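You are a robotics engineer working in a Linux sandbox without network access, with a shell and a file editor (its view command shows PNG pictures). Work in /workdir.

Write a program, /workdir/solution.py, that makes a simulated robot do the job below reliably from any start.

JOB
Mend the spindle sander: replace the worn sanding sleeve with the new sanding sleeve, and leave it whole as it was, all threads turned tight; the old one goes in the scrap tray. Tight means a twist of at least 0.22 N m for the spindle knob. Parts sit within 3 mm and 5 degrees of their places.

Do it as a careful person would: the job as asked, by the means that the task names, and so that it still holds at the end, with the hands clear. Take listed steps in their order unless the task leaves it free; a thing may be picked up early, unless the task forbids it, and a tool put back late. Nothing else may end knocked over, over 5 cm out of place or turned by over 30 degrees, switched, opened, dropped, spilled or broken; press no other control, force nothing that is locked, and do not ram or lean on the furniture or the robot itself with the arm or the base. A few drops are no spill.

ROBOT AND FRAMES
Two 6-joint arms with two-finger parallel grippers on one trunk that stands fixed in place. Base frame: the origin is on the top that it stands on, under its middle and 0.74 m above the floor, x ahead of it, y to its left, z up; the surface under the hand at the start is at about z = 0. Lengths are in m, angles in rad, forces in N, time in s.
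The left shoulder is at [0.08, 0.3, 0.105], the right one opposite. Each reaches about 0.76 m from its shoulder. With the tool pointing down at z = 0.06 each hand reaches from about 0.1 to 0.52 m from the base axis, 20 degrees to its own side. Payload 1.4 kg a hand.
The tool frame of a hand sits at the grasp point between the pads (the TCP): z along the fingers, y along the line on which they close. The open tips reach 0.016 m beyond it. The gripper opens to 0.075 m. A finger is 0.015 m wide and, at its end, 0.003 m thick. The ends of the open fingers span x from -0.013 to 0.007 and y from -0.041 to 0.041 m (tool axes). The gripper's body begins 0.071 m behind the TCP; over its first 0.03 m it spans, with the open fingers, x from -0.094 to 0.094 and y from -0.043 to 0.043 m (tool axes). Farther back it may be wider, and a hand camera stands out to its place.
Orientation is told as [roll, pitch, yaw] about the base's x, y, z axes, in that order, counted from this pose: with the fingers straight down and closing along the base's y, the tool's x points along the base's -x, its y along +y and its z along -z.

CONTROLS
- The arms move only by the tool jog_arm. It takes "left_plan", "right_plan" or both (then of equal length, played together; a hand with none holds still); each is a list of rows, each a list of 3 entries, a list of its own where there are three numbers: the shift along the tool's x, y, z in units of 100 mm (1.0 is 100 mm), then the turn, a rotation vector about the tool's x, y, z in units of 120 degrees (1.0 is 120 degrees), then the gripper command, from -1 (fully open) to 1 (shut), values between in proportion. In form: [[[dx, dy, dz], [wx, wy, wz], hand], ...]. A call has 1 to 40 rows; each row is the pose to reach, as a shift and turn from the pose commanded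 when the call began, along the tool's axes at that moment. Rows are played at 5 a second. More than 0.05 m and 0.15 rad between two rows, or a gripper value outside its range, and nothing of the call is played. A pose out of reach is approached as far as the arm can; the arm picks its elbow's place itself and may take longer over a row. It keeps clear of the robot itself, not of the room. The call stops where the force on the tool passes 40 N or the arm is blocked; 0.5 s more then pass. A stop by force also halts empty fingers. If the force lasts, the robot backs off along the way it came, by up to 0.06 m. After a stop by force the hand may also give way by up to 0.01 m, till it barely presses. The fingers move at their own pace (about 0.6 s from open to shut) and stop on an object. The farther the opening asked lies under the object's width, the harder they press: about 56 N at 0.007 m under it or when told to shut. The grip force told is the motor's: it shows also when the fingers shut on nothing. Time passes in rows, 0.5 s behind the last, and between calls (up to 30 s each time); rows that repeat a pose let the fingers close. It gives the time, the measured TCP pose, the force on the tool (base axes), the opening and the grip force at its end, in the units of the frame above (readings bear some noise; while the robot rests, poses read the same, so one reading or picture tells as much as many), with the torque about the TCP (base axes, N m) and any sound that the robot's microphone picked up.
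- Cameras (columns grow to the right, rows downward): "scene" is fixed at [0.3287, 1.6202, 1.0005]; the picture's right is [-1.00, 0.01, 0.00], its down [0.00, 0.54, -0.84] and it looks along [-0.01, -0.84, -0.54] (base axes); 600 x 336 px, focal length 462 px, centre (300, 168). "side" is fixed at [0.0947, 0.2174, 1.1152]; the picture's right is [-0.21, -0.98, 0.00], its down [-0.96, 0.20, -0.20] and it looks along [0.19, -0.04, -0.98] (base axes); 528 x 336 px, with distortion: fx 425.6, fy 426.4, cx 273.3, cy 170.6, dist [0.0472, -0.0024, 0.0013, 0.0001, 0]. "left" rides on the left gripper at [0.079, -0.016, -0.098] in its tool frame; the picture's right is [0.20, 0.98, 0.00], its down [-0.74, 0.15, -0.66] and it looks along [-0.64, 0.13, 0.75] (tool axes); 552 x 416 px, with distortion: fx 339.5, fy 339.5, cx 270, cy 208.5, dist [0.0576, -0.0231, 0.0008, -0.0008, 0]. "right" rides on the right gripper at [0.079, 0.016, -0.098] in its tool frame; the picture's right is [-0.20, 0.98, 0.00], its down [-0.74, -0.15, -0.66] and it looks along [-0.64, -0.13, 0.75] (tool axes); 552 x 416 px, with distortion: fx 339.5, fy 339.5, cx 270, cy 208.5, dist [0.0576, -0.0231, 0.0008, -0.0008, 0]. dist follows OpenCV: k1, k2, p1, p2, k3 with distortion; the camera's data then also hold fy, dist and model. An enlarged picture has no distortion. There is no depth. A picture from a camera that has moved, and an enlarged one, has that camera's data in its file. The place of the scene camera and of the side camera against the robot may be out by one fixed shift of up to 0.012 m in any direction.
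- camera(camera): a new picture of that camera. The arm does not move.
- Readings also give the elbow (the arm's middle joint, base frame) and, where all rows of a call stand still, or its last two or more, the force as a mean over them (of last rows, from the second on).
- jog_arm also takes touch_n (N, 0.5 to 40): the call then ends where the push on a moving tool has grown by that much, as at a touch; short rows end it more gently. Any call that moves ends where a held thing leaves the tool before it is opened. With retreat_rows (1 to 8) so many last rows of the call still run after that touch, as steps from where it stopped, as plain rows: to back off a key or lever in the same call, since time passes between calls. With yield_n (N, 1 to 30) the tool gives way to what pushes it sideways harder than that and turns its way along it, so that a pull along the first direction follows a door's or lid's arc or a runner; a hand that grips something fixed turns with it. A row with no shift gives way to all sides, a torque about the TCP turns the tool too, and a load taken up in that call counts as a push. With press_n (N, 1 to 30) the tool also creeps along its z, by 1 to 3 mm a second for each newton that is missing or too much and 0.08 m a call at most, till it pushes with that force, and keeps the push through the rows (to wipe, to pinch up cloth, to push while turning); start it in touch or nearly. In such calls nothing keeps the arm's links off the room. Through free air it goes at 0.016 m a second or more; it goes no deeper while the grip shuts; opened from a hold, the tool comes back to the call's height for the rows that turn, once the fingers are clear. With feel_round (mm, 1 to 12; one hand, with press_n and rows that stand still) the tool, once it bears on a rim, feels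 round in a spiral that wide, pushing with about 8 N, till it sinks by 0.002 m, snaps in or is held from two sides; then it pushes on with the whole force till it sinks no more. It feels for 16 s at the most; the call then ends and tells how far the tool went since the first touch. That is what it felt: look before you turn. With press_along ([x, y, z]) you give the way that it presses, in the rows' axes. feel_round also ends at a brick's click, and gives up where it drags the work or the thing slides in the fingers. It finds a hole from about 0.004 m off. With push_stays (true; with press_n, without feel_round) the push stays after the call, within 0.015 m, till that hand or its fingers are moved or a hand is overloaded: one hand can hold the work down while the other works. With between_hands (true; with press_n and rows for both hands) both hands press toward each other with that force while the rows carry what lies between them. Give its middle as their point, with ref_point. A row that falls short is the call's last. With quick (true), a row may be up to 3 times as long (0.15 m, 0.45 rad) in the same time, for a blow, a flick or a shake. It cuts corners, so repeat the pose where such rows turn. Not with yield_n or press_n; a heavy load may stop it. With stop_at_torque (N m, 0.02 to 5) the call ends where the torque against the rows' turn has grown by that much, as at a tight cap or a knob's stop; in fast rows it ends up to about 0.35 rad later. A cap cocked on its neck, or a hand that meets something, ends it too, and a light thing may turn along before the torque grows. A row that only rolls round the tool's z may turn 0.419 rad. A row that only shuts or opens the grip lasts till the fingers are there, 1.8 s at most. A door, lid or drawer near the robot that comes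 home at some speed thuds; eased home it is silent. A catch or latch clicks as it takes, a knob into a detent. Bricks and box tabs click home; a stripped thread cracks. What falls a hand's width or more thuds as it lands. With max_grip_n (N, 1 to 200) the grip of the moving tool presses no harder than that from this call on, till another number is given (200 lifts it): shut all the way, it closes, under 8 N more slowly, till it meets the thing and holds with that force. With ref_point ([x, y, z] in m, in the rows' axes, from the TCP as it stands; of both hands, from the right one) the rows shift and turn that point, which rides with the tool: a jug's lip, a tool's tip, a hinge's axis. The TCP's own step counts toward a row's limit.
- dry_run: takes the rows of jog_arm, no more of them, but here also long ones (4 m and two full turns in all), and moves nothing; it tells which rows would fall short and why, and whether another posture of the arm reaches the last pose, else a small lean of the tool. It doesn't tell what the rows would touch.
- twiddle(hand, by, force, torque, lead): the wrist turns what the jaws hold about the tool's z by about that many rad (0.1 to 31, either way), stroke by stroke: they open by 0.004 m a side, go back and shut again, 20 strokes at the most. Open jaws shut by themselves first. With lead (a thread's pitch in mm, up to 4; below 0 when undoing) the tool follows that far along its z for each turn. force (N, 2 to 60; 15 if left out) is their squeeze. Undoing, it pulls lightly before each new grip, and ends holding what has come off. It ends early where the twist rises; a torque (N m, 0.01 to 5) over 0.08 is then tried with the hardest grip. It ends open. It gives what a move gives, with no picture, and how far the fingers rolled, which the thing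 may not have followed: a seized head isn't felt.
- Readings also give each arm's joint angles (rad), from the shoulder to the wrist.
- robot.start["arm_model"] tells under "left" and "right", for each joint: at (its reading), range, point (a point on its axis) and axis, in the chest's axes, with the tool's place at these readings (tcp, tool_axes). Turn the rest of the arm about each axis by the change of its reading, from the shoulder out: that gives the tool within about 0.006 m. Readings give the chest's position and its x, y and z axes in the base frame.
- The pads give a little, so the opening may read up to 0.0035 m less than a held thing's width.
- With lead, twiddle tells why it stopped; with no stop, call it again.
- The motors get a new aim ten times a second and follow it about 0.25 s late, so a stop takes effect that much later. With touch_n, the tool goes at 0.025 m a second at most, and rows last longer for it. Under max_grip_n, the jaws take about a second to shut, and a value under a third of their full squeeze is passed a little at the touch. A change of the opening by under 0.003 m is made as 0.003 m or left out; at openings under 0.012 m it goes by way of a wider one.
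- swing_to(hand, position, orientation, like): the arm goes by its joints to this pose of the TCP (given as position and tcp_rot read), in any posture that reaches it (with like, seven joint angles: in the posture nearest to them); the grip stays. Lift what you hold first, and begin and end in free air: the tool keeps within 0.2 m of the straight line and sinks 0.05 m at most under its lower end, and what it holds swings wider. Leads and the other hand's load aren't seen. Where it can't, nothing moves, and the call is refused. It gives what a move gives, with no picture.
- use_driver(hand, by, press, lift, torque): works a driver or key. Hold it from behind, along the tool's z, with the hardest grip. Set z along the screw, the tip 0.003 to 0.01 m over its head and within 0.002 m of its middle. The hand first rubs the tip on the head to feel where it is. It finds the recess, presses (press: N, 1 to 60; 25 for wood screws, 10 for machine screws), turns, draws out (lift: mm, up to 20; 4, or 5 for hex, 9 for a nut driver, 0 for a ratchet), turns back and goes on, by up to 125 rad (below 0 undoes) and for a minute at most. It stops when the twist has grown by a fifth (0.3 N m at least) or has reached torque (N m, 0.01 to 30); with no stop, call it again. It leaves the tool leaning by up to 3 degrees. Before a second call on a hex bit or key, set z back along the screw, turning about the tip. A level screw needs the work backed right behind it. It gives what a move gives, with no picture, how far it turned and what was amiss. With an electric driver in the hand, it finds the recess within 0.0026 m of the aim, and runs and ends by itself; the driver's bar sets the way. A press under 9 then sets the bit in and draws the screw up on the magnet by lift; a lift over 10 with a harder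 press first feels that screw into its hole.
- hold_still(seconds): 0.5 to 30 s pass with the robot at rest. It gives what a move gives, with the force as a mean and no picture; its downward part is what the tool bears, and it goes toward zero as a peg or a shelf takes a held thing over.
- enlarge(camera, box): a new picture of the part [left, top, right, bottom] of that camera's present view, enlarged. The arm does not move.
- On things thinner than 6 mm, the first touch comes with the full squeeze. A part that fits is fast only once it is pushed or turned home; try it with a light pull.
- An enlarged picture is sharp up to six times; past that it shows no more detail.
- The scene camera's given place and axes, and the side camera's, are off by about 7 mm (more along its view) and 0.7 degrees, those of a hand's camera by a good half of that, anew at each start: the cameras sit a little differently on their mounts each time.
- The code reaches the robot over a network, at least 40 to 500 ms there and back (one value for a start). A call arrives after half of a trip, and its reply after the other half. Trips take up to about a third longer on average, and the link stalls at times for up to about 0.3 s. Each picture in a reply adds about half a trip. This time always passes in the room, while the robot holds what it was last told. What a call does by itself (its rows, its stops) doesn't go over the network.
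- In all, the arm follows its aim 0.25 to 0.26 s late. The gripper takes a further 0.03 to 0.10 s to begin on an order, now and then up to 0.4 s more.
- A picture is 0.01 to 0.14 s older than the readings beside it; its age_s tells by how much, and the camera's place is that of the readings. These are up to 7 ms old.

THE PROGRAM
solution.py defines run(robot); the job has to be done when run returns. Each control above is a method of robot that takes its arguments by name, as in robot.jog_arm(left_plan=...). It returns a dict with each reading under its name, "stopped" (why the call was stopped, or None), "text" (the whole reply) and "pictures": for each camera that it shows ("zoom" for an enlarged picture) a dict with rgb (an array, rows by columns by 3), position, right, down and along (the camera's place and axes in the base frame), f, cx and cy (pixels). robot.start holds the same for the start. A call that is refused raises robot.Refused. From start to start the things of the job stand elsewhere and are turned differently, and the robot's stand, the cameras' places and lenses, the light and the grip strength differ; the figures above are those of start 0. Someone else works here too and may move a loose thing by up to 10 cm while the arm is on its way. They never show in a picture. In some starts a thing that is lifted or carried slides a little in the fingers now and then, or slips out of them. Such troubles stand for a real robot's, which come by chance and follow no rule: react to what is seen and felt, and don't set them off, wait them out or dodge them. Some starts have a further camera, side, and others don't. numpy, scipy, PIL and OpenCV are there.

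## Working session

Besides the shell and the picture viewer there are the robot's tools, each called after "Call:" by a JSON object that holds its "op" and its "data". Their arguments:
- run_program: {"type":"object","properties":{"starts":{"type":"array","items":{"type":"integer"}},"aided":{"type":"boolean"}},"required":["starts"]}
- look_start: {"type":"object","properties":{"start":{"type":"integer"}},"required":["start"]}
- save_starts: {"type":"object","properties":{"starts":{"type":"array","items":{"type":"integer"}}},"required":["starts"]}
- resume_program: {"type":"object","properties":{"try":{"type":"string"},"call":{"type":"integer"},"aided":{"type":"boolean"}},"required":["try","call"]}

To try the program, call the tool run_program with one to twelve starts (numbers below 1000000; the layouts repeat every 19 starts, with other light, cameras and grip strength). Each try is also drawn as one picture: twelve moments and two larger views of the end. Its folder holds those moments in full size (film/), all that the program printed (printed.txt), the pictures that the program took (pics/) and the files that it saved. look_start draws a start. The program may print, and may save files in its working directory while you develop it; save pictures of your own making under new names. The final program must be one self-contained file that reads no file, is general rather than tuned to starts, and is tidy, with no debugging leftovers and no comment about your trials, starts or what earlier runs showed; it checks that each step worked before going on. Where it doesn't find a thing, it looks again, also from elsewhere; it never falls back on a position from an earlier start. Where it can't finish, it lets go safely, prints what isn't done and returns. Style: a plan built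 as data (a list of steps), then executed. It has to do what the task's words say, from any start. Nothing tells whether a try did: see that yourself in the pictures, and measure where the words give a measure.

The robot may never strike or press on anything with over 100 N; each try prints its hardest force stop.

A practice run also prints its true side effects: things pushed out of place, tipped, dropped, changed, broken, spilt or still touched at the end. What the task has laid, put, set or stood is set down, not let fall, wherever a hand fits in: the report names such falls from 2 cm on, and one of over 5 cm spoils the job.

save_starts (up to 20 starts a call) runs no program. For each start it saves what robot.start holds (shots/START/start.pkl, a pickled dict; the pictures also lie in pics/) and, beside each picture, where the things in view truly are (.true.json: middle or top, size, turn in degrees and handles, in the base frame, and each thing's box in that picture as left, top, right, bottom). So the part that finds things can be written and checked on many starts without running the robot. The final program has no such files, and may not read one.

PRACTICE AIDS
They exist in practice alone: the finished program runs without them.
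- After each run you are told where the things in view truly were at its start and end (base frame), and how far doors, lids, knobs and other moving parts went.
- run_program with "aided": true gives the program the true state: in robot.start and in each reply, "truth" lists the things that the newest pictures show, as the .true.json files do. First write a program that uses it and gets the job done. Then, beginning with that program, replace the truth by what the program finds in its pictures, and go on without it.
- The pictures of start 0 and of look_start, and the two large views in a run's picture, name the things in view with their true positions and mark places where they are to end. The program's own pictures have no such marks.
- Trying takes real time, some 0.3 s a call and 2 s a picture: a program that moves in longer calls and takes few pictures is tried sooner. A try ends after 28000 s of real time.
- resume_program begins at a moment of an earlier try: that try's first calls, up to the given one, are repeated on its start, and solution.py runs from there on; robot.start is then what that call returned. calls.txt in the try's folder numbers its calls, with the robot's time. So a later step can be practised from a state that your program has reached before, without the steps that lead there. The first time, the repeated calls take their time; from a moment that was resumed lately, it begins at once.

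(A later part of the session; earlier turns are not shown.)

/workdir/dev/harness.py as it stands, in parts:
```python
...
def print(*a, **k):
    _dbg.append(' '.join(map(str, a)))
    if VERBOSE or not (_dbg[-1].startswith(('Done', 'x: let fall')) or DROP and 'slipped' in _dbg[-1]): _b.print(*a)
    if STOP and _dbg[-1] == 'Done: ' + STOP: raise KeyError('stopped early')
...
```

View /workdir/dev/v.png

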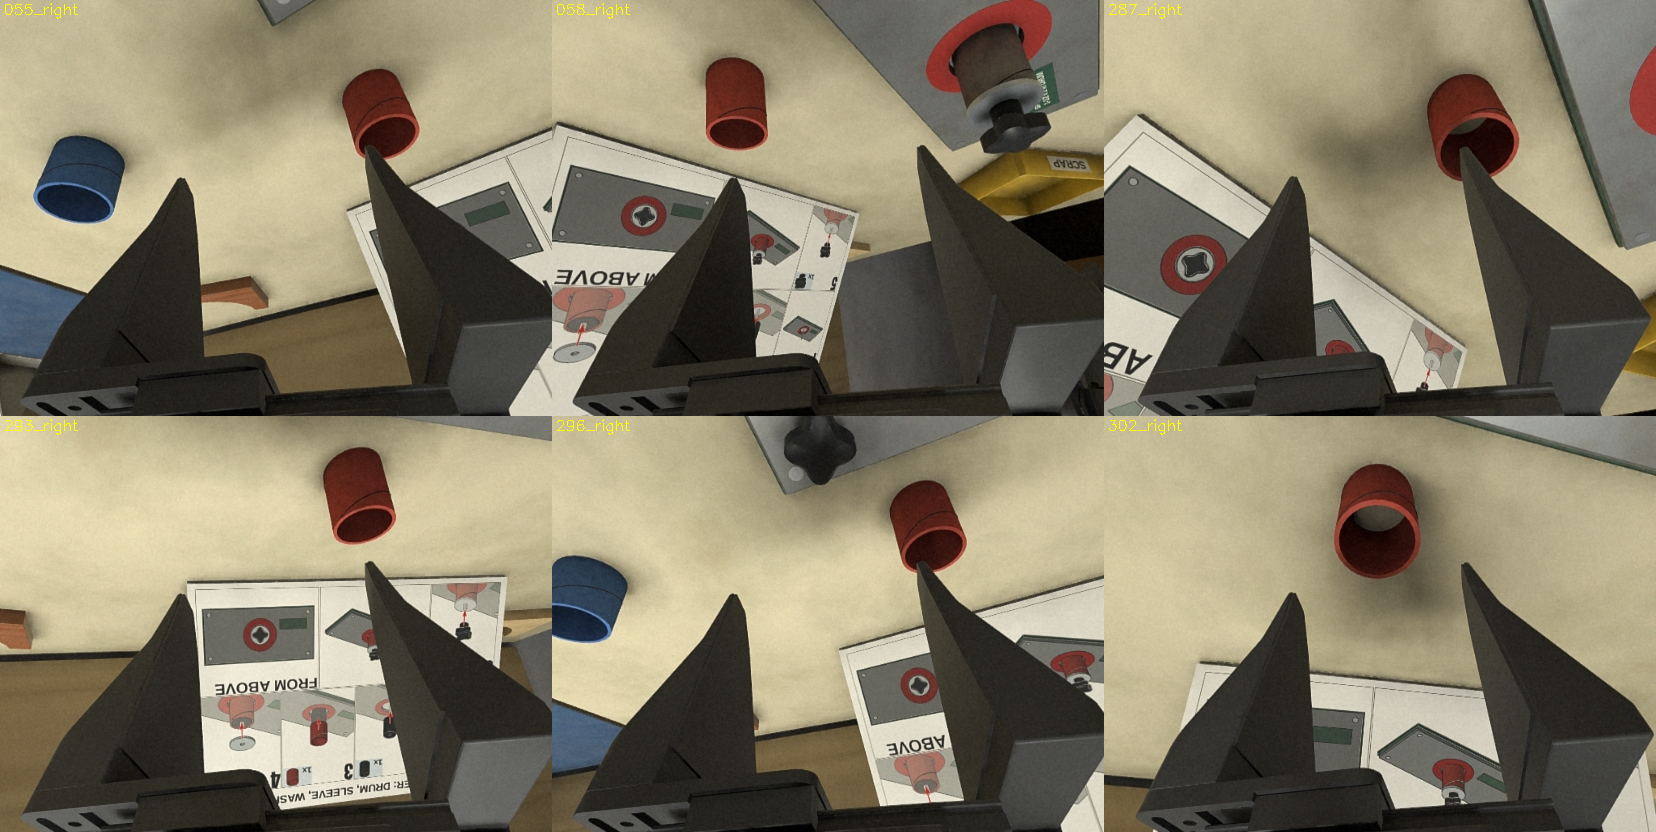

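Call:
{"op": "run_program", "data": {"starts": [5009,5010,5011,5012,5013,5014,5015,5016,5017,5018,5019,5020]}}

```text
start 5009: the program ran to its end; ended at 802 s after 486 calls; force stops 0; side effects: none; picture: runs/051_start5009/film.png
truly, at the start (base frame, m): new sanding sleeve middle [0.43, -0.135, 0.025], turned -46.0 degrees; spindle washer middle [0.286, -0.187, 0.061], turned -45.0 degrees; spindle knob middle [0.286, -0.187, 0.077], turned -45.0 degrees; worn sanding sleeve middle [0.286, -0.187, 0.033], turned -45.0 degrees; scrap tray top [0.245, 0.064, 0.004], turned -77.0 degrees; maple shelf bracket middle [0.294, 0.41, 0.01], turned -37.0 degrees; wide sanding sleeve middle [0.59, -0.364, 0.025], turned -45.0 degrees; scrap tray middle [0.245, 0.064, 0.02], turned -77.0 degrees; spindle sander leaflet middle [0.548, 0.155, 0.133], turned -50.0 degrees
truly, at the end (base frame, m): new sanding sleeve middle [0.287, -0.188, 0.033], turned -95.0 degrees; spindle washer middle [0.286, -0.188, 0.06], turned -58.0 degrees; spindle knob middle [0.286, -0.187, 0.076], turned -38.0 degrees; worn sanding sleeve middle [0.244, 0.06, 0.029], turned 24.0 degrees; scrap tray top [0.245, 0.064, 0.004], turned -77.0 degrees; maple shelf bracket middle [0.294, 0.41, 0.01], turned -37.0 degrees; scrap tray middle [0.245, 0.064, 0.02], turned -77.0 degrees; spindle sander leaflet middle [0.548, 0.155, 0.133], turned -50.0 degrees; wide sanding sleeve middle [0.59, -0.364, 0.025], turned -45.0 degrees
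Done: find the sander
Done: calibrate the hands on its plate
Done: find the scrap tray
Done: find the new sleeve
Done: unscrew the knob
Done: lay the knob aside
Done: lay the washer aside
Done: put the worn sleeve in the scrap tray
Done: put the new sleeve on the drum
Done: put the washer back
Done: put the knob back
The knob bears 0.69 N m.
Done: tighten the knob
Done: take the hands away

start 5010: the program ran to its end; ended at 964 s after 510 calls; force stops 0; side effects: none; picture: runs/051_start5010/film.png
truly, at the start (base frame, m): new sanding sleeve middle [0.437, -0.152, 0.025], turned -47.0 degrees; spindle washer middle [0.27, -0.035, 0.061], turned -90.0 degrees; spindle knob middle [0.27, -0.035, 0.077], turned -90.0 degrees; worn sanding sleeve middle [0.27, -0.035, 0.033], turned -90.0 degrees; scrap tray top [0.262, 0.253, 0.004], turned -120.0 degrees; wide sanding sleeve middle [0.36, -0.375, 0.025], turned -90.0 degrees; scrap tray middle [0.262, 0.253, 0.02], turned -120.0 degrees; maple shelf bracket middle [0.698, 0.383, 0.01], turned -82.0 degrees; cherry shelf bracket middle [0.694, -0.465, 0.01], turned -104.0 degrees; spindle sander leaflet middle [0.677, 0.072, 0.133], turned -89.0 degrees
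truly, at the end (base frame, m): new sanding sleeve middle [0.269, -0.035, 0.033], turned 33.0 degrees; spindle washer middle [0.27, -0.035, 0.06], turned -119.0 degrees; spindle knob middle [0.27, -0.035, 0.076], turned 167.0 degrees; worn sanding sleeve middle [0.26, 0.254, 0.029], turned -38.0 degrees; scrap tray top [0.262, 0.253, 0.004], turned -120.0 degrees; wide sanding sleeve middle [0.36, -0.375, 0.025], turned -90.0 degrees; scrap tray middle [0.262, 0.253, 0.02], turned -120.0 degrees
Done: find the sander
Done: calibrate the hands on its plate
Done: find the scrap tray
Done: find the new sleeve
Done: unscrew the knob
Done: lay the knob aside
Done: lay the washer aside
Done: put the worn sleeve in the scrap tray
Done: put the new sleeve on the drum
Done: put the washer back
Done: put the knob back
The knob bears 0.66 N m.
Done: tighten the knob
Done: take the hands away

start 5011: the program ran to its end; ended at 818 s after 493 calls; force stops 0; side effects: none; picture: runs/051_start5011/film.png
truly, at the start (base frame, m): new sanding sleeve middle [0.461, -0.058, 0.025], turned 95.0 degrees; spindle washer middle [0.27, -0.035, 0.061], turned -90.0 degrees; spindle knob middle [0.27, -0.035, 0.077], turned -90.0 degrees; worn sanding sleeve middle [0.27, -0.035, 0.033], turned -90.0 degrees; scrap tray top [0.398, 0.252, 0.004], turned -52.0 degrees; scrap tray middle [0.398, 0.252, 0.02], turned -52.0 degrees; wide sanding sleeve middle [0.36, -0.375, 0.025], turned -90.0 degrees; maple shelf bracket middle [0.698, 0.383, 0.01], turned -82.0 degrees; cherry shelf bracket middle [0.694, -0.465, 0.01], turned -104.0 degrees; spindle sander leaflet middle [0.661, -0.002, 0.133], turned -78.0 degrees
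truly, at the end (base frame, m): new sanding sleeve middle [0.27, -0.035, 0.033], turned 4.0 degrees; spindle washer middle [0.27, -0.035, 0.06], turned -89.0 degrees; spindle knob middle [0.27, -0.035, 0.076], turned 179.0 degrees; worn sanding sleeve middle [0.396, 0.253, 0.029], turned -30.0 degrees; scrap tray top [0.398, 0.252, 0.004], turned -52.0 degrees; wide sanding sleeve middle [0.36, -0.375, 0.025], turned -90.0 degrees; scrap tray middle [0.398, 0.252, 0.02], turned -52.0 degrees
Done: find the sander
Done: calibrate the hands on its plate
Done: find the scrap tray
Done: find the new sleeve
Done: unscrew the knob
Done: lay the knob aside
Done: lay the washer aside
Done: put the worn sleeve in the scrap tray
Done: put the new sleeve on the drum
Done: put the washer back
Done: put the knob back
The knob bears 0.71 N m.
Done: tighten the knob
Done: take the hands away

start 5012: the program ran to its end; ended at 810 s after 485 calls; force stops 0; side effects: none; picture: runs/051_start5012/film.png
truly, at the start (base frame, m): new sanding sleeve middle [0.19, -0.228, 0.025], turned 14.0 degrees; spindle washer middle [0.27, -0.035, 0.061], turned -90.0 degrees; spindle knob middle [0.27, -0.035, 0.077], turned -90.0 degrees; worn sanding sleeve middle [0.27, -0.035, 0.033], turned -90.0 degrees; scrap tray top [0.441, 0.251, 0.004], turned -114.0 degrees; scrap tray middle [0.441, 0.251, 0.02], turned -114.0 degrees; wide sanding sleeve middle [0.36, -0.375, 0.025], turned -90.0 degrees; spindle sander leaflet middle [0.596, -0.134, 0.133], turned -72.0 degrees; maple shelf bracket middle [0.698, 0.383, 0.01], turned -82.0 degrees; cherry shelf bracket middle [0.694, -0.465, 0.01], turned -104.0 degrees
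truly, at the end (base frame, m): new sanding sleeve middle [0.269, -0.035, 0.033], turned 68.0 degrees; spindle washer middle [0.27, -0.035, 0.06], turned -96.0 degrees; spindle knob middle [0.27, -0.035, 0.076], turned 134.0 degrees; worn sanding sleeve middle [0.44, 0.252, 0.029], turned -40.0 degrees; scrap tray top [0.441, 0.251, 0.004], turned -114.0 degrees; wide sanding sleeve middle [0.36, -0.375, 0.025], turned -90.0 degrees; scrap tray middle [0.441, 0.251, 0.02], turned -114.0 degrees; spindle sander leaflet middle [0.596, -0.134, 0.133], turned -72.0 degrees
Done: find the sander
Done: calibrate the hands on its plate
Done: find the scrap tray
Done: find the new sleeve
Done: unscrew the knob
Done: lay the knob aside
Done: lay the washer aside
Done: put the worn sleeve in the scrap tray
Done: put the new sleeve on the drum
Done: put the washer back
Done: put the knob back
The knob bears 0.87 N m.
Done: tighten the knob
Done: take the hands away

start 5013: the program ran to its end; ended at 913 s after 490 calls; force stops 0; side effects: none; picture: runs/051_start5013/film.png
truly, at the start (base frame, m): new sanding sleeve middle [0.429, -0.136, 0.025], turned -107.0 degrees; spindle washer middle [0.27, -0.035, 0.061], turned -90.0 degrees; spindle knob middle [0.27, -0.035, 0.077], turned -90.0 degrees; worn sanding sleeve middle [0.27, -0.035, 0.033], turned -90.0 degrees; scrap tray top [0.294, 0.287, 0.004], turned -56.0 degrees; wide sanding sleeve middle [0.36, -0.375, 0.025], turned -90.0 degrees; scrap tray middle [0.294, 0.287, 0.02], turned -56.0 degrees; maple shelf bracket middle [0.698, 0.383, 0.01], turned -82.0 degrees; cherry shelf bracket middle [0.694, -0.465, 0.01], turned -104.0 degrees; spindle sander leaflet middle [0.646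, 0.012, 0.133], turned -85.0 degrees
truly, at the end (base frame, m): new sanding sleeve middle [0.27, -0.035, 0.033], turned -104.0 degrees; spindle washer middle [0.27, -0.036, 0.06], turned -110.0 degrees; spindle knob middle [0.27, -0.035, 0.076], turned -174.0 degrees; worn sanding sleeve middle [0.294, 0.288, 0.029], turned -37.0 degrees; scrap tray top [0.294, 0.287, 0.004], turned -56.0 degrees; scrap tray middle [0.294, 0.287, 0.02], turned -56.0 degrees; wide sanding sleeve middle [0.36, -0.375, 0.025], turned -90.0 degrees
Done: find the sander
Done: calibrate the hands on its plate
Done: find the scrap tray
Done: find the new sleeve
Done: unscrew the knob
Done: lay the knob aside
Done: lay the washer aside
Done: put the worn sleeve in the scrap tray
Done: put the new sleeve on the drum
Done: put the washer back
Done: put the knob back
The knob bears 0.65 N m.
Done: tighten the knob
Done: take the hands away

start 5014: the program ran to its end; ended at 803 s after 516 calls; force stops 0; side effects: none; picture: runs/051_start5014/film.png
truly, at the start (base frame, m): new sanding sleeve middle [0.134, -0.09, 0.025], turned 77.0 degrees; spindle washer middle [0.27, -0.035, 0.061], turned -90.0 degrees; spindle knob middle [0.27, -0.035, 0.077], turned -90.0 degrees; worn sanding sleeve middle [0.27, -0.035, 0.033], turned -90.0 degrees; scrap tray top [0.413, 0.236, 0.004], turned -123.0 degrees; scrap tray middle [0.413, 0.236, 0.02], turned -123.0 degrees; wide sanding sleeve middle [0.36, -0.375, 0.025], turned -90.0 degrees; maple shelf bracket middle [0.698, 0.383, 0.01], turned -82.0 degrees; spindle sander leaflet middle [0.647, -0.073, 0.133], turned -92.0 degrees; cherry shelf bracket middle [0.694, -0.465, 0.01], turned -104.0 degrees
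truly, at the end (base frame, m): new sanding sleeve middle [0.27, -0.035, 0.033], turned 57.0 degrees; spindle washer middle [0.271, -0.035, 0.06], turned -117.0 degrees; spindle knob middle [0.27, -0.035, 0.076], turned -174.0 degrees; worn sanding sleeve middle [0.412, 0.236, 0.029], turned -52.0 degrees; scrap tray top [0.413, 0.236, 0.004], turned -123.0 degrees; wide sanding sleeve middle [0.36, -0.375, 0.025], turned -90.0 degrees; scrap tray middle [0.413, 0.236, 0.02], turned -123.0 degrees
Done: find the sander
Done: calibrate the hands on its plate
Done: find the scrap tray
Done: find the new sleeve
Done: unscrew the knob
Done: lay the knob aside
Done: lay the washer aside
Done: put the worn sleeve in the scrap tray
put the new sleeve on the drum: the new sleeve is not where it should be
Done: put the new sleeve on the drum
Done: put the washer back
Done: put the knob back
The knob bears 0.65 N m.
Done: tighten the knob
Done: take the hands away

start 5015: the program ran to its end; ended at 837 s after 490 calls; force stops 0; side effects: none; picture: runs/051_start5015/film.png
truly, at the start (base frame, m): new sanding sleeve middle [0.13, -0.16, 0.025], turned 128.0 degrees; spindle washer middle [0.27, -0.035, 0.061], turned -90.0 degrees; spindle knob middle [0.27, -0.035, 0.077], turned -90.0 degrees; worn sanding sleeve middle [0.27, -0.035, 0.033], turned -90.0 degrees; scrap tray top [0.307, 0.244, 0.004], turned -88.0 degrees; wide sanding sleeve middle [0.36, -0.375, 0.025], turned -90.0 degrees; scrap tray middle [0.307, 0.244, 0.02], turned -88.0 degrees; spindle sander leaflet middle [0.607, -0.083, 0.133], turned -79.0 degrees; maple shelf bracket middle [0.698, 0.383, 0.01], turned -82.0 degrees; cherry shelf bracket middle [0.694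, -0.465, 0.01], turned -104.0 degrees
truly, at the end (base frame, m): new sanding sleeve middle [0.27, -0.035, 0.033], turned 126.0 degrees; spindle washer middle [0.27, -0.036, 0.06], turned -117.0 degrees; spindle knob middle [0.27, -0.035, 0.076], turned 174.0 degrees; worn sanding sleeve middle [0.307, 0.247, 0.029], turned -45.0 degrees; scrap tray top [0.307, 0.244, 0.004], turned -88.0 degrees; wide sanding sleeve middle [0.36, -0.375, 0.025], turned -90.0 degrees; scrap tray middle [0.307, 0.244, 0.02], turned -88.0 degrees
Done: find the sander
Done: calibrate the hands on its plate
Done: find the scrap tray
Done: find the new sleeve
Done: unscrew the knob
Done: lay the knob aside
Done: lay the washer aside
Done: put the worn sleeve in the scrap tray
Done: put the new sleeve on the drum
Done: put the washer back
Done: put the knob back
The knob bears 0.67 N m.
Done: tighten the knob
Done: take the hands away

start 5016: the program ran to its end; ended at 785 s after 486 calls; force stops 0; side effects: none; picture: runs/051_start5016/film.png
truly, at the start (base frame, m): new sanding sleeve middle [0.196, -0.067, 0.025], turned 96.0 degrees; spindle washer middle [0.27, 0.165, 0.061], turned -90.0 degrees; spindle knob middle [0.27, 0.165, 0.077], turned -90.0 degrees; worn sanding sleeve middle [0.27, 0.165, 0.033], turned -90.0 degrees; scrap tray top [0.371, 0.467, 0.004], turned -59.0 degrees; wide sanding sleeve middle [0.36, -0.175, 0.025], turned -90.0 degrees; scrap tray middle [0.371, 0.467, 0.02], turned -59.0 degrees; spindle sander leaflet middle [0.668, 0.226, 0.133], turned -99.0 degrees; cherry shelf bracket middle [0.694, -0.265, 0.01], turned -104.0 degrees; maple shelf bracket middle [0.698, 0.583, 0.01], turned -82.0 degrees
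truly, at the end (base frame, m): new sanding sleeve middle [0.269, 0.166, 0.033], turned 145.0 degrees; spindle washer middle [0.271, 0.165, 0.06], turned -111.0 degrees; spindle knob middle [0.27, 0.165, 0.076], turned 153.0 degrees; worn sanding sleeve middle [0.373, 0.471, 0.029], turned -39.0 degrees; scrap tray top [0.371, 0.467, 0.004], turned -59.0 degrees; scrap tray middle [0.371, 0.467, 0.02], turned -59.0 degrees; wide sanding sleeve middle [0.36, -0.175, 0.025], turned -90.0 degrees; pull backplate middle [0.309, -0.75, 0.026], turned -90.0 degrees; hardware board middle [0.335, -0.75, 0.014], turned -90.0 degrees
Done: find the sander
Done: calibrate the hands on its plate
Done: find the scrap tray
Done: find the new sleeve
Done: unscrew the knob
Done: lay the knob aside
Done: lay the washer aside
Done: put the worn sleeve in the scrap tray
Done: put the new sleeve on the drum
Done: put the washer back
Done: put the knob back
The knob bears 0.68 N m.
Done: tighten the knob
Done: take the hands away

start 5017: the program ran to its end; ended at 895 s after 481 calls; force stops 0; side effects: none; picture: runs/051_start5017/film.png
truly, at the start (base frame, m): new sanding sleeve middle [0.363, -0.229, 0.025], turned 152.0 degrees; spindle washer middle [0.27, -0.035, 0.061], turned -90.0 degrees; spindle knob middle [0.27, -0.035, 0.077], turned -90.0 degrees; worn sanding sleeve middle [0.27, -0.035, 0.033], turned -90.0 degrees; scrap tray top [0.354, 0.269, 0.004], turned -108.0 degrees; scrap tray middle [0.354, 0.269, 0.02], turned -108.0 degrees; wide sanding sleeve middle [0.36, -0.375, 0.025], turned -90.0 degrees; maple shelf bracket middle [0.698, 0.383, 0.01], turned -82.0 degrees; cherry shelf bracket middle [0.694, -0.465, 0.01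], turned -104.0 degrees; spindle sander leaflet middle [0.669, -0.039, 0.133], turned -84.0 degrees
truly, at the end (base frame, m): new sanding sleeve middle [0.27, -0.035, 0.033], turned -161.0 degrees; spindle washer middle [0.27, -0.035, 0.06], turned -110.0 degrees; spindle knob middle [0.27, -0.035, 0.076], turned 174.0 degrees; worn sanding sleeve middle [0.353, 0.27, 0.029], turned -23.0 degrees; scrap tray top [0.354, 0.269, 0.004], turned -108.0 degrees; wide sanding sleeve middle [0.36, -0.375, 0.025], turned -90.0 degrees; scrap tray middle [0.354, 0.269, 0.02], turned -108.0 degrees
Done: find the sander
Done: calibrate the hands on its plate
Done: find the scrap tray
Done: find the new sleeve
Done: unscrew the knob
Done: lay the knob aside
Done: lay the washer aside
Done: put the worn sleeve in the scrap tray
Done: put the new sleeve on the drum
Done: put the washer back
Done: put the knob back
The knob bears 0.65 N m.
Done: tighten the knob
Done: take the hands away

start 5018: the program ran to its end; ended at 754 s after 489 calls; force stops 0; side effects: none; picture: runs/051_start5018/film.png
truly, at the start (base frame, m): new sanding sleeve middle [0.147, -0.217, 0.025], turned -80.0 degrees; spindle washer middle [0.27, -0.035, 0.061], turned -90.0 degrees; spindle knob middle [0.27, -0.035, 0.077], turned -90.0 degrees; worn sanding sleeve middle [0.27, -0.035, 0.033], turned -90.0 degrees; scrap tray top [0.252, 0.318, 0.004], turned -117.0 degrees; wide sanding sleeve middle [0.36, -0.375, 0.025], turned -90.0 degrees; scrap tray middle [0.252, 0.318, 0.02], turned -117.0 degrees; spindle sander leaflet middle [0.632, -0.112, 0.133], turned -104.0 degrees; maple shelf bracket middle [0.698, 0.383, 0.01], turned -82.0 degrees;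 cherry shelf bracket middle [0.694, -0.465, 0.01], turned -104.0 degrees
truly, at the end (base frame, m): new sanding sleeve middle [0.27, -0.036, 0.033], turned -29.0 degrees; spindle washer middle [0.27, -0.036, 0.06], turned -88.0 degrees; spindle knob middle [0.27, -0.035, 0.076], turned -172.0 degrees; worn sanding sleeve middle [0.249, 0.319, 0.029], turned -14.0 degrees; scrap tray top [0.252, 0.318, 0.004], turned -117.0 degrees; scrap tray middle [0.252, 0.318, 0.02], turned -117.0 degrees; wide sanding sleeve middle [0.36, -0.375, 0.025], turned -90.0 degrees
Done: find the sander
Done: calibrate the hands on its plate
Done: find the scrap tray
Done: find the new sleeve
Done: unscrew the knob
Done: lay the knob aside
Done: lay the washer aside
Done: put the worn sleeve in the scrap tray
Done: put the new sleeve on the drum
Done: put the washer back
Done: put the knob back
The knob bears 0.67 N m.
Done: tighten the knob
Done: take the hands away

start 5019: the program ran to its end; ended at 908 s after 491 calls; force stops 0; side effects: none; picture: runs/051_start5019/film.png
truly, at the start (base frame, m): new sanding sleeve middle [0.465, -0.195, 0.025], turned 97.0 degrees; spindle washer middle [0.27, -0.035, 0.061], turned -90.0 degrees; spindle knob middle [0.27, -0.035, 0.077], turned -90.0 degrees; worn sanding sleeve middle [0.27, -0.035, 0.033], turned -90.0 degrees; scrap tray top [0.446, 0.243, 0.004], turned -85.0 degrees; scrap tray middle [0.446, 0.243, 0.02], turned -85.0 degrees; wide sanding sleeve middle [0.36, -0.375, 0.025], turned -90.0 degrees; maple shelf bracket middle [0.698, 0.383, 0.01], turned -82.0 degrees; cherry shelf bracket middle [0.694, -0.465, 0.01], turned -104.0 degrees; spindle sander leaflet middle [0.696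, 0.041, 0.133], turned -90.0 degrees
truly, at the end (base frame, m): new sanding sleeve middle [0.269, -0.035, 0.033], turned 62.0 degrees; spindle washer middle [0.27, -0.035, 0.06], turned -98.0 degrees; spindle knob middle [0.27, -0.035, 0.076], turned 121.0 degrees; worn sanding sleeve middle [0.445, 0.244, 0.029], turned -45.0 degrees; scrap tray top [0.446, 0.243, 0.004], turned -85.0 degrees; wide sanding sleeve middle [0.36, -0.375, 0.025], turned -90.0 degrees; scrap tray middle [0.446, 0.243, 0.02], turned -85.0 degrees
Done: find the sander
Done: calibrate the hands on its plate
Done: find the scrap tray
Done: find the new sleeve
Done: unscrew the knob
Done: lay the knob aside
Done: lay the washer aside
Done: put the worn sleeve in the scrap tray
Done: put the new sleeve on the drum
Done: put the washer back
Done: put the knob back
The knob bears 0.85 N m.
Done: tighten the knob
Done: take the hands away

start 5020: the program ran to its end; ended at 872 s after 477 calls; force stops 0; side effects: none; picture: runs/051_start5020/film.png
truly, at the start (base frame, m): new sanding sleeve middle [0.295, -0.033, 0.025], turned -154.0 degrees; spindle washer middle [0.27, 0.165, 0.061], turned -90.0 degrees; spindle knob middle [0.27, 0.165, 0.077], turned -90.0 degrees; worn sanding sleeve middle [0.27, 0.165, 0.033], turned -90.0 degrees; scrap tray top [0.195, 0.511, 0.004], turned -81.0 degrees; wide sanding sleeve middle [0.36, -0.175, 0.025], turned -90.0 degrees; spindle sander leaflet middle [0.617, 0.12, 0.133], turned -69.0 degrees; cherry shelf bracket middle [0.694, -0.265, 0.01], turned -104.0 degrees; scrap tray middle [0.195, 0.511, 0.02], turned -81.0 degrees; maple shelf bracket middle [0.698, 0.583, 0.01], turned -82.0 degrees
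truly, at the end (base frame, m): new sanding sleeve middle [0.271, 0.166, 0.033], turned -167.0 degrees; spindle washer middle [0.271, 0.165, 0.06], turned -99.0 degrees; spindle knob middle [0.27, 0.165, 0.076], turned 169.0 degrees; worn sanding sleeve middle [0.192, 0.51, 0.029], turned -4.0 degrees; scrap tray top [0.195, 0.511, 0.004], turned -81.0 degrees; scrap tray middle [0.195, 0.511, 0.02], turned -81.0 degrees; wide sanding sleeve middle [0.36, -0.175, 0.025], turned -90.0 degrees; pull backplate middle [0.309, -0.75, 0.026], turned -90.0 degrees; hardware board middle [0.335, -0.75, 0.014], turned -90.0 degrees
Done: find the sander
Done: calibrate the hands on its plate
Done: find the scrap tray
Done: find the new sleeve
Done: unscrew the knob
Done: lay the knob aside
Done: lay the washer aside
Done: put the worn sleeve in the scrap tray
Done: put the new sleeve on the drum
Done: put the washer back
Done: put the knob back
The knob bears 0.70 N m.
Done: tighten the knob
Done: take the hands away
```

```bash
cd /workdir && cmp solution.py dev/final_050.py && echo same && wc -l solution.py && python -c "print([(s, s%19) for s in range(6009,6014)], [(s, s%19) for s in range(7016,7021)])" && grep -nE "open\(|pickle|truth|imwrite|np\.load|\.save\(" solution.py
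```

```text
same
1467 solution.py
[(6009, 5), (6010, 6), (6011, 7), (6012, 8), (6013, 9)] [(7016, 5), (7017, 6), (7018, 7), (7019, 8), (7020, 9)]
887:    def open(self, opening=OPEN):
896:            self.open(self.opening + 0.02)
1182:        arm.open(part.width + GAP)
1232:        arm.open(part.width + GAP)
1318:        arm.open(0.06)
1410:            arm.open(arm.opening + GAP)
1412:        arm.open()
```

Call:
{"op": "run_program", "data": {"starts": [6009,6010,6011,6012,6013,7016,7017,7018,7019,7020]}}

```text
start 6009: the program ran to its end; ended at 797 s after 493 calls; force stops 0; side effects: none; picture: runs/052_start6009/film.png
truly, at the start (base frame, m): new sanding sleeve middle [0.083, -0.132, 0.025], turned -116.0 degrees; spindle washer middle [0.27, -0.035, 0.061], turned -90.0 degrees; spindle knob middle [0.27, -0.035, 0.077], turned -90.0 degrees; worn sanding sleeve middle [0.27, -0.035, 0.033], turned -90.0 degrees; scrap tray top [0.454, 0.224, 0.004], turned -92.0 degrees; wide sanding sleeve middle [0.36, -0.375, 0.025], turned -90.0 degrees; scrap tray middle [0.454, 0.224, 0.02], turned -92.0 degrees; maple shelf bracket middle [0.698, 0.383, 0.01], turned -82.0 degrees; cherry shelf bracket middle [0.694, -0.465, 0.01], turned -104.0 degrees; spindle sander leaflet middle [0.644, -0.033, 0.133], turned -89.0 degrees
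truly, at the end (base frame, m): sanding drum middle [0.27, -0.035, 0.033], turned -90.0 degrees; new sanding sleeve middle [0.27, -0.035, 0.033], turned -164.0 degrees; spindle washer middle [0.27, -0.034, 0.06], turned -60.0 degrees; spindle knob middle [0.27, -0.035, 0.076], turned 178.0 degrees; worn sanding sleeve middle [0.449, 0.219, 0.029], turned -52.0 degrees; scrap tray top [0.454, 0.224, 0.004], turned -92.0 degrees; wide sanding sleeve middle [0.36, -0.375, 0.025], turned -90.0 degrees; scrap tray middle [0.454, 0.224, 0.02], turned -92.0 degrees
Done: find the sander
Done: calibrate the hands on its plate
Done: find the scrap tray
Done: find the new sleeve
Done: unscrew the knob
Done: lay the knob aside
Done: lay the washer aside
Done: put the worn sleeve in the scrap tray
Done: put the new sleeve on the drum
Done: put the washer back
Done: put the knob back
The knob bears 0.71 N m.
Done: tighten the knob
Done: take the hands away

start 6010: the program ran to its end; ended at 846 s after 484 calls; force stops 0; side effects: none; picture: runs/052_start6010/film.png
truly, at the start (base frame, m): new sanding sleeve middle [0.283, -0.355, 0.025], turned -75.0 degrees; spindle washer middle [0.27, -0.135, 0.061], turned -90.0 degrees; spindle knob middle [0.27, -0.135, 0.077], turned -90.0 degrees; worn sanding sleeve middle [0.27, -0.135, 0.033], turned -90.0 degrees; scrap tray top [0.214, 0.207, 0.004], turned -77.0 degrees; wide sanding sleeve middle [0.36, -0.475, 0.025], turned -90.0 degrees; scrap tray middle [0.214, 0.207, 0.02], turned -77.0 degrees; spindle sander leaflet middle [0.687, -0.256, 0.133], turned -89.0 degrees; maple shelf bracket middle [0.698, 0.283, 0.01], turned -82.0 degrees
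truly, at the end (base frame, m): new sanding sleeve middle [0.27, -0.135, 0.033], turned -12.0 degrees; spindle washer middle [0.27, -0.134, 0.06], turned -87.0 degrees; spindle knob middle [0.27, -0.135, 0.076], turned -27.0 degrees; worn sanding sleeve middle [0.214, 0.209, 0.029], turned -171.0 degrees; scrap tray top [0.214, 0.207, 0.004], turned -77.0 degrees; wide sanding sleeve middle [0.36, -0.475, 0.025], turned -90.0 degrees; scrap tray middle [0.214, 0.207, 0.02], turned -77.0 degrees
Done: find the sander
Done: calibrate the hands on its plate
Done: find the scrap tray
Done: find the new sleeve
Done: unscrew the knob
Done: lay the knob aside
Done: lay the washer aside
Done: put the worn sleeve in the scrap tray
Done: put the new sleeve on the drum
Done: put the washer back
Done: put the knob back
The knob bears 0.65 N m.
Done: tighten the knob
Done: take the hands away

start 6011: the program ran to its end; ended at 871 s after 503 calls; force stops 0; side effects: none; picture: runs/052_start6011/film.png
truly, at the start (base frame, m): new sanding sleeve middle [0.25, -0.136, 0.025], turned -152.0 degrees; spindle washer middle [0.27, 0.165, 0.061], turned -90.0 degrees; spindle knob middle [0.27, 0.165, 0.077], turned -90.0 degrees; worn sanding sleeve middle [0.27, 0.165, 0.033], turned -90.0 degrees; scrap tray top [0.39, 0.397, 0.004], turned -115.0 degrees; scrap tray middle [0.39, 0.397, 0.02], turned -115.0 degrees; wide sanding sleeve middle [0.36, -0.175, 0.025], turned -90.0 degrees; spindle sander leaflet middle [0.664, 0.174, 0.133], turned -97.0 degrees; cherry shelf bracket middle [0.694, -0.265, 0.01], turned -104.0 degrees; maple shelf bracket middle [0.698, 0.583, 0.01], turned -82.0 degrees
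truly, at the end (base frame, m): new sanding sleeve middle [0.27, 0.165, 0.033], turned -130.0 degrees; spindle washer middle [0.27, 0.166, 0.06], turned -100.0 degrees; spindle knob middle [0.27, 0.165, 0.076], turned 159.0 degrees; worn sanding sleeve middle [0.384, 0.396, 0.029], turned -53.0 degrees; scrap tray top [0.39, 0.397, 0.004], turned -115.0 degrees; scrap tray middle [0.39, 0.397, 0.02], turned -115.0 degrees; wide sanding sleeve middle [0.36, -0.175, 0.025], turned -90.0 degrees; pull backplate middle [0.309, -0.75, 0.026], turned -90.0 degrees; hardware board middle [0.335, -0.75, 0.014], turned -90.0 degrees
Done: find the sander
Done: calibrate the hands on its plate
Done: find the scrap tray
Done: find the new sleeve
Done: unscrew the knob
Done: lay the knob aside
Done: lay the washer aside
Done: put the worn sleeve in the scrap tray
Done: put the new sleeve on the drum
put the washer back: the washer is not where it should be
Done: put the washer back
Done: put the knob back
The knob bears 0.76 N m.
Done: tighten the knob
Done: take the hands away

start 6012: the program ran to its end; ended at 870 s after 498 calls; force stops 0; side effects: none; picture: runs/052_start6012/film.png
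truly, at the start (base frame, m): new sanding sleeve middle [0.231, -0.229, 0.025], turned 23.0 degrees; spindle washer middle [0.27, -0.035, 0.061], turned -90.0 degrees; spindle knob middle [0.27, -0.035, 0.077], turned -90.0 degrees; worn sanding sleeve middle [0.27, -0.035, 0.033], turned -90.0 degrees; scrap tray top [0.368, 0.218, 0.004], turned -84.0 degrees; wide sanding sleeve middle [0.36, -0.375, 0.025], turned -90.0 degrees; scrap tray middle [0.368, 0.218, 0.02], turned -84.0 degrees; maple shelf bracket middle [0.698, 0.383, 0.01], turned -82.0 degrees; cherry shelf bracket middle [0.694, -0.465, 0.01], turned -104.0 degrees; spindle sander leaflet middle [0.675, 0.019, 0.133], turned -86.0 degrees
truly, at the end (base frame, m): new sanding sleeve middle [0.269, -0.036, 0.033], turned 27.0 degrees; spindle washer middle [0.27, -0.034, 0.06], turned -143.0 degrees; spindle knob middle [0.27, -0.035, 0.076], turned 170.0 degrees; worn sanding sleeve middle [0.366, 0.219, 0.029], turned -54.0 degrees; scrap tray top [0.368, 0.218, 0.004], turned -84.0 degrees; wide sanding sleeve middle [0.36, -0.375, 0.025], turned -90.0 degrees; scrap tray middle [0.368, 0.218, 0.02], turned -84.0 degrees
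Done: find the sander
Done: calibrate the hands on its plate
Done: find the scrap tray
Done: find the new sleeve
Done: unscrew the knob
Done: lay the knob aside
Done: lay the washer aside
Done: put the worn sleeve in the scrap tray
Done: put the new sleeve on the drum
Done: put the washer back
Done: put the knob back
The knob bears 0.70 N m.
Done: tighten the knob
Done: take the hands away

start 6013: the program ran to its end; ended at 799 s after 490 calls; force stops 0; side effects: none; picture: runs/052_start6013/film.png
truly, at the start (base frame, m): new sanding sleeve middle [0.251, -0.268, 0.025], turned 44.0 degrees; spindle washer middle [0.27, -0.035, 0.061], turned -90.0 degrees; spindle knob middle [0.27, -0.035, 0.077], turned -90.0 degrees; worn sanding sleeve middle [0.27, -0.035, 0.033], turned -90.0 degrees; scrap tray top [0.3, 0.275, 0.004], turned -124.0 degrees; wide sanding sleeve middle [0.36, -0.375, 0.025], turned -90.0 degrees; scrap tray middle [0.3, 0.275, 0.02], turned -124.0 degrees; maple shelf bracket middle [0.698, 0.383, 0.01], turned -82.0 degrees; cherry shelf bracket middle [0.694, -0.465, 0.01], turned -104.0 degrees; spindle sander leaflet middle [0.663, 0.059, 0.133], turned -99.0 degrees
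truly, at the end (base frame, m): new sanding sleeve middle [0.27, -0.036, 0.033], turned 92.0 degrees; spindle washer middle [0.269, -0.035, 0.06], turned -97.0 degrees; spindle knob middle [0.27, -0.035, 0.076], turned 168.0 degrees; worn sanding sleeve middle [0.296, 0.276, 0.029], turned -37.0 degrees; scrap tray top [0.3, 0.275, 0.004], turned -124.0 degrees; wide sanding sleeve middle [0.36, -0.375, 0.025], turned -90.0 degrees; scrap tray middle [0.3, 0.275, 0.02], turned -124.0 degrees
Done: find the sander
Done: calibrate the hands on its plate
Done: find the scrap tray
Done: find the new sleeve
Done: unscrew the knob
Done: lay the knob aside
Done: lay the washer aside
Done: put the worn sleeve in the scrap tray
Done: put the new sleeve on the drum
Done: put the washer back
Done: put the knob back
The knob bears 0.75 N m.
Done: tighten the knob
Done: take the hands away

start 7016: the program ran to its end; ended at 809 s after 481 calls; force stops 0; side effects: none; picture: runs/052_start7016/film.png
truly, at the start (base frame, m): new sanding sleeve middle [0.083, -0.132, 0.025], turned -116.0 degrees; spindle washer middle [0.27, -0.035, 0.061], turned -90.0 degrees; spindle knob middle [0.27, -0.035, 0.077], turned -90.0 degrees; worn sanding sleeve middle [0.27, -0.035, 0.033], turned -90.0 degrees; scrap tray top [0.454, 0.224, 0.004], turned -92.0 degrees; wide sanding sleeve middle [0.36, -0.375, 0.025], turned -90.0 degrees; scrap tray middle [0.454, 0.224, 0.02], turned -92.0 degrees; maple shelf bracket middle [0.698, 0.383, 0.01], turned -82.0 degrees; cherry shelf bracket middle [0.694, -0.465, 0.01], turned -104.0 degrees; spindle sander leaflet middle [0.644, -0.033, 0.133], turned -89.0 degrees
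truly, at the end (base frame, m): new sanding sleeve middle [0.27, -0.035, 0.033], turned -148.0 degrees; spindle washer middle [0.27, -0.035, 0.06], turned -50.0 degrees; spindle knob middle [0.27, -0.035, 0.076], turned 179.0 degrees; worn sanding sleeve middle [0.449, 0.22, 0.029], turned -48.0 degrees; scrap tray top [0.454, 0.224, 0.004], turned -92.0 degrees; wide sanding sleeve middle [0.36, -0.375, 0.025], turned -90.0 degrees; scrap tray middle [0.454, 0.224, 0.02], turned -92.0 degrees
Done: find the sander
Done: calibrate the hands on its plate
Done: find the scrap tray
Done: find the new sleeve
Done: unscrew the knob
Done: lay the knob aside
Done: lay the washer aside
Done: put the worn sleeve in the scrap tray
Done: put the new sleeve on the drum
Done: put the washer back
Done: put the knob back
The knob bears 0.73 N m.
Done: tighten the knob
Done: take the hands away

start 7017: the program ran to its end; ended at 833 s after 506 calls; force stops 0; side effects: none; picture: runs/052_start7017/film.png
truly, at the start (base frame, m): new sanding sleeve middle [0.283, -0.355, 0.025], turned -75.0 degrees; spindle washer middle [0.27, -0.135, 0.061], turned -90.0 degrees; spindle knob middle [0.27, -0.135, 0.077], turned -90.0 degrees; worn sanding sleeve middle [0.27, -0.135, 0.033], turned -90.0 degrees; scrap tray top [0.214, 0.207, 0.004], turned -77.0 degrees; wide sanding sleeve middle [0.36, -0.475, 0.025], turned -90.0 degrees; scrap tray middle [0.214, 0.207, 0.02], turned -77.0 degrees; spindle sander leaflet middle [0.687, -0.256, 0.133], turned -89.0 degrees; maple shelf bracket middle [0.698, 0.283, 0.01], turned -82.0 degrees; cherry shelf bracket middle [0.694, -0.565, 0.01], turned -104.0 degrees
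truly, at the end (base frame, m): sanding drum middle [0.27, -0.135, 0.033], turned -90.0 degrees; new sanding sleeve middle [0.27, -0.135, 0.033], turned -18.0 degrees; spindle washer middle [0.271, -0.135, 0.06], turned -103.0 degrees; spindle knob middle [0.27, -0.135, 0.076], turned 83.0 degrees; worn sanding sleeve middle [0.214, 0.208, 0.029], turned -179.0 degrees; scrap tray top [0.214, 0.207, 0.004], turned -77.0 degrees; scrap tray middle [0.214, 0.207, 0.02], turned -77.0 degrees; wide sanding sleeve middle [0.36, -0.475, 0.025], turned -90.0 degrees
Done: find the sander
Done: calibrate the hands on its plate
Done: find the scrap tray
Done: find the new sleeve
Done: unscrew the knob
Done: lay the knob aside
Done: lay the washer aside
Done: put the worn sleeve in the scrap tray
Done: put the new sleeve on the drum
Done: put the washer back
put the knob back: the knob is not where it should be
Done: put the knob back
The knob bears 0.66 N m.
Done: tighten the knob
Done: take the hands away

start 7018: the program ran to its end; ended at 867 s after 477 calls; force stops 0; side effects: none; picture: runs/052_start7018/film.png
truly, at the start (base frame, m): new sanding sleeve middle [0.25, -0.136, 0.025], turned -152.0 degrees; spindle washer middle [0.27, 0.165, 0.061], turned -90.0 degrees; spindle knob middle [0.27, 0.165, 0.077], turned -90.0 degrees; worn sanding sleeve middle [0.27, 0.165, 0.033], turned -90.0 degrees; scrap tray top [0.39, 0.397, 0.004], turned -115.0 degrees; scrap tray middle [0.39, 0.397, 0.02], turned -115.0 degrees; wide sanding sleeve middle [0.36, -0.175, 0.025], turned -90.0 degrees; spindle sander leaflet middle [0.664, 0.174, 0.133], turned -97.0 degrees; cherry shelf bracket middle [0.694, -0.265, 0.01], turned -104.0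 degrees; maple shelf bracket middle [0.698, 0.583, 0.01], turned -82.0 degrees
truly, at the end (base frame, m): new sanding sleeve middle [0.271, 0.165, 0.033], turned -110.0 degrees; spindle washer middle [0.27, 0.165, 0.06], turned -76.0 degrees; spindle knob middle [0.27, 0.165, 0.076], turned 165.0 degrees; worn sanding sleeve middle [0.386, 0.396, 0.029], turned -45.0 degrees; scrap tray top [0.39, 0.397, 0.004], turned -115.0 degrees; scrap tray middle [0.39, 0.397, 0.02], turned -115.0 degrees; wide sanding sleeve middle [0.36, -0.175, 0.025], turned -90.0 degrees; pull backplate middle [0.309, -0.75, 0.026], turned -90.0 degrees; hardware board middle [0.335, -0.75, 0.014], turned -90.0 degrees; drawer pull middle [0.425, -0.75, 0.031], turned -90.0 degrees
Done: find the sander
Done: calibrate the hands on its plate
Done: find the scrap tray
Done: find the new sleeve
Done: unscrew the knob
Done: lay the knob aside
Done: lay the washer aside
Done: put the worn sleeve in the scrap tray
Done: put the new sleeve on the drum
Done: put the washer back
Done: put the knob back
The knob bears 0.68 N m.
Done: tighten the knob
Done: take the hands away

start 7019: the program ran to its end; ended at 738 s after 493 calls; force stops 0; side effects: none; picture: runs/052_start7019/film.png
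truly, at the start (base frame, m): new sanding sleeve middle [0.231, -0.229, 0.025], turned 23.0 degrees; spindle washer middle [0.27, -0.035, 0.061], turned -90.0 degrees; spindle knob middle [0.27, -0.035, 0.077], turned -90.0 degrees; worn sanding sleeve middle [0.27, -0.035, 0.033], turned -90.0 degrees; scrap tray top [0.368, 0.218, 0.004], turned -84.0 degrees; wide sanding sleeve middle [0.36, -0.375, 0.025], turned -90.0 degrees; scrap tray middle [0.368, 0.218, 0.02], turned -84.0 degrees; maple shelf bracket middle [0.698, 0.383, 0.01], turned -82.0 degrees; cherry shelf bracket middle [0.694, -0.465, 0.01], turned -104.0 degrees; spindle sander leaflet middle [0.675, 0.019, 0.133], turned -86.0 degrees
truly, at the end (base frame, m): new sanding sleeve middle [0.269, -0.037, 0.033], turned 57.0 degrees; spindle washer middle [0.27, -0.035, 0.06], turned -124.0 degrees; spindle knob middle [0.27, -0.035, 0.076], turned 173.0 degrees; worn sanding sleeve middle [0.365, 0.219, 0.029], turned -37.0 degrees; scrap tray top [0.368, 0.218, 0.004], turned -84.0 degrees; wide sanding sleeve middle [0.36, -0.375, 0.025], turned -90.0 degrees; scrap tray middle [0.368, 0.218, 0.02], turned -84.0 degrees
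Done: find the sander
Done: calibrate the hands on its plate
Done: find the scrap tray
Done: find the new sleeve
Done: unscrew the knob
Done: lay the knob aside
Done: lay the washer aside
Done: put the worn sleeve in the scrap tray
Done: put the new sleeve on the drum
Done: put the washer back
Done: put the knob back
The knob bears 0.76 N m.
Done: tighten the knob
Done: take the hands away

start 7020: the program ran to its end; ended at 975 s after 482 calls; force stops 0; side effects: none; picture: runs/052_start7020/film.png
truly, at the start (base frame, m): new sanding sleeve middle [0.251, -0.268, 0.025], turned 44.0 degrees; spindle washer middle [0.27, -0.035, 0.061], turned -90.0 degrees; spindle knob middle [0.27, -0.035, 0.077], turned -90.0 degrees; worn sanding sleeve middle [0.27, -0.035, 0.033], turned -90.0 degrees; scrap tray top [0.3, 0.275, 0.004], turned -124.0 degrees; wide sanding sleeve middle [0.36, -0.375, 0.025], turned -90.0 degrees; scrap tray middle [0.3, 0.275, 0.02], turned -124.0 degrees; maple shelf bracket middle [0.698, 0.383, 0.01], turned -82.0 degrees; cherry shelf bracket middle [0.694, -0.465, 0.01], turned -104.0 degrees; spindle sander leaflet middle [0.663, 0.059, 0.133], turned -99.0 degrees
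truly, at the end (base frame, m): new sanding sleeve middle [0.27, -0.036, 0.033], turned 93.0 degrees; spindle washer middle [0.27, -0.035, 0.06], turned -53.0 degrees; spindle knob middle [0.27, -0.035, 0.076], turned 176.0 degrees; worn sanding sleeve middle [0.297, 0.275, 0.029], turned -48.0 degrees; scrap tray top [0.3, 0.275, 0.004], turned -124.0 degrees; wide sanding sleeve middle [0.36, -0.375, 0.025], turned -90.0 degrees; scrap tray middle [0.3, 0.275, 0.02], turned -124.0 degrees
Done: find the sander
Done: calibrate the hands on its plate
Done: find the scrap tray
Done: find the new sleeve
Done: unscrew the knob
Done: lay the knob aside
lay the washer aside: the washer slipped out of the fingers
Done: lay the washer aside
Done: put the worn sleeve in the scrap tray
Done: put the new sleeve on the drum
Done: put the washer back
Done: put the knob back
The knob bears 0.65 N m.
Done: tighten the knob
Done: take the hands away
```

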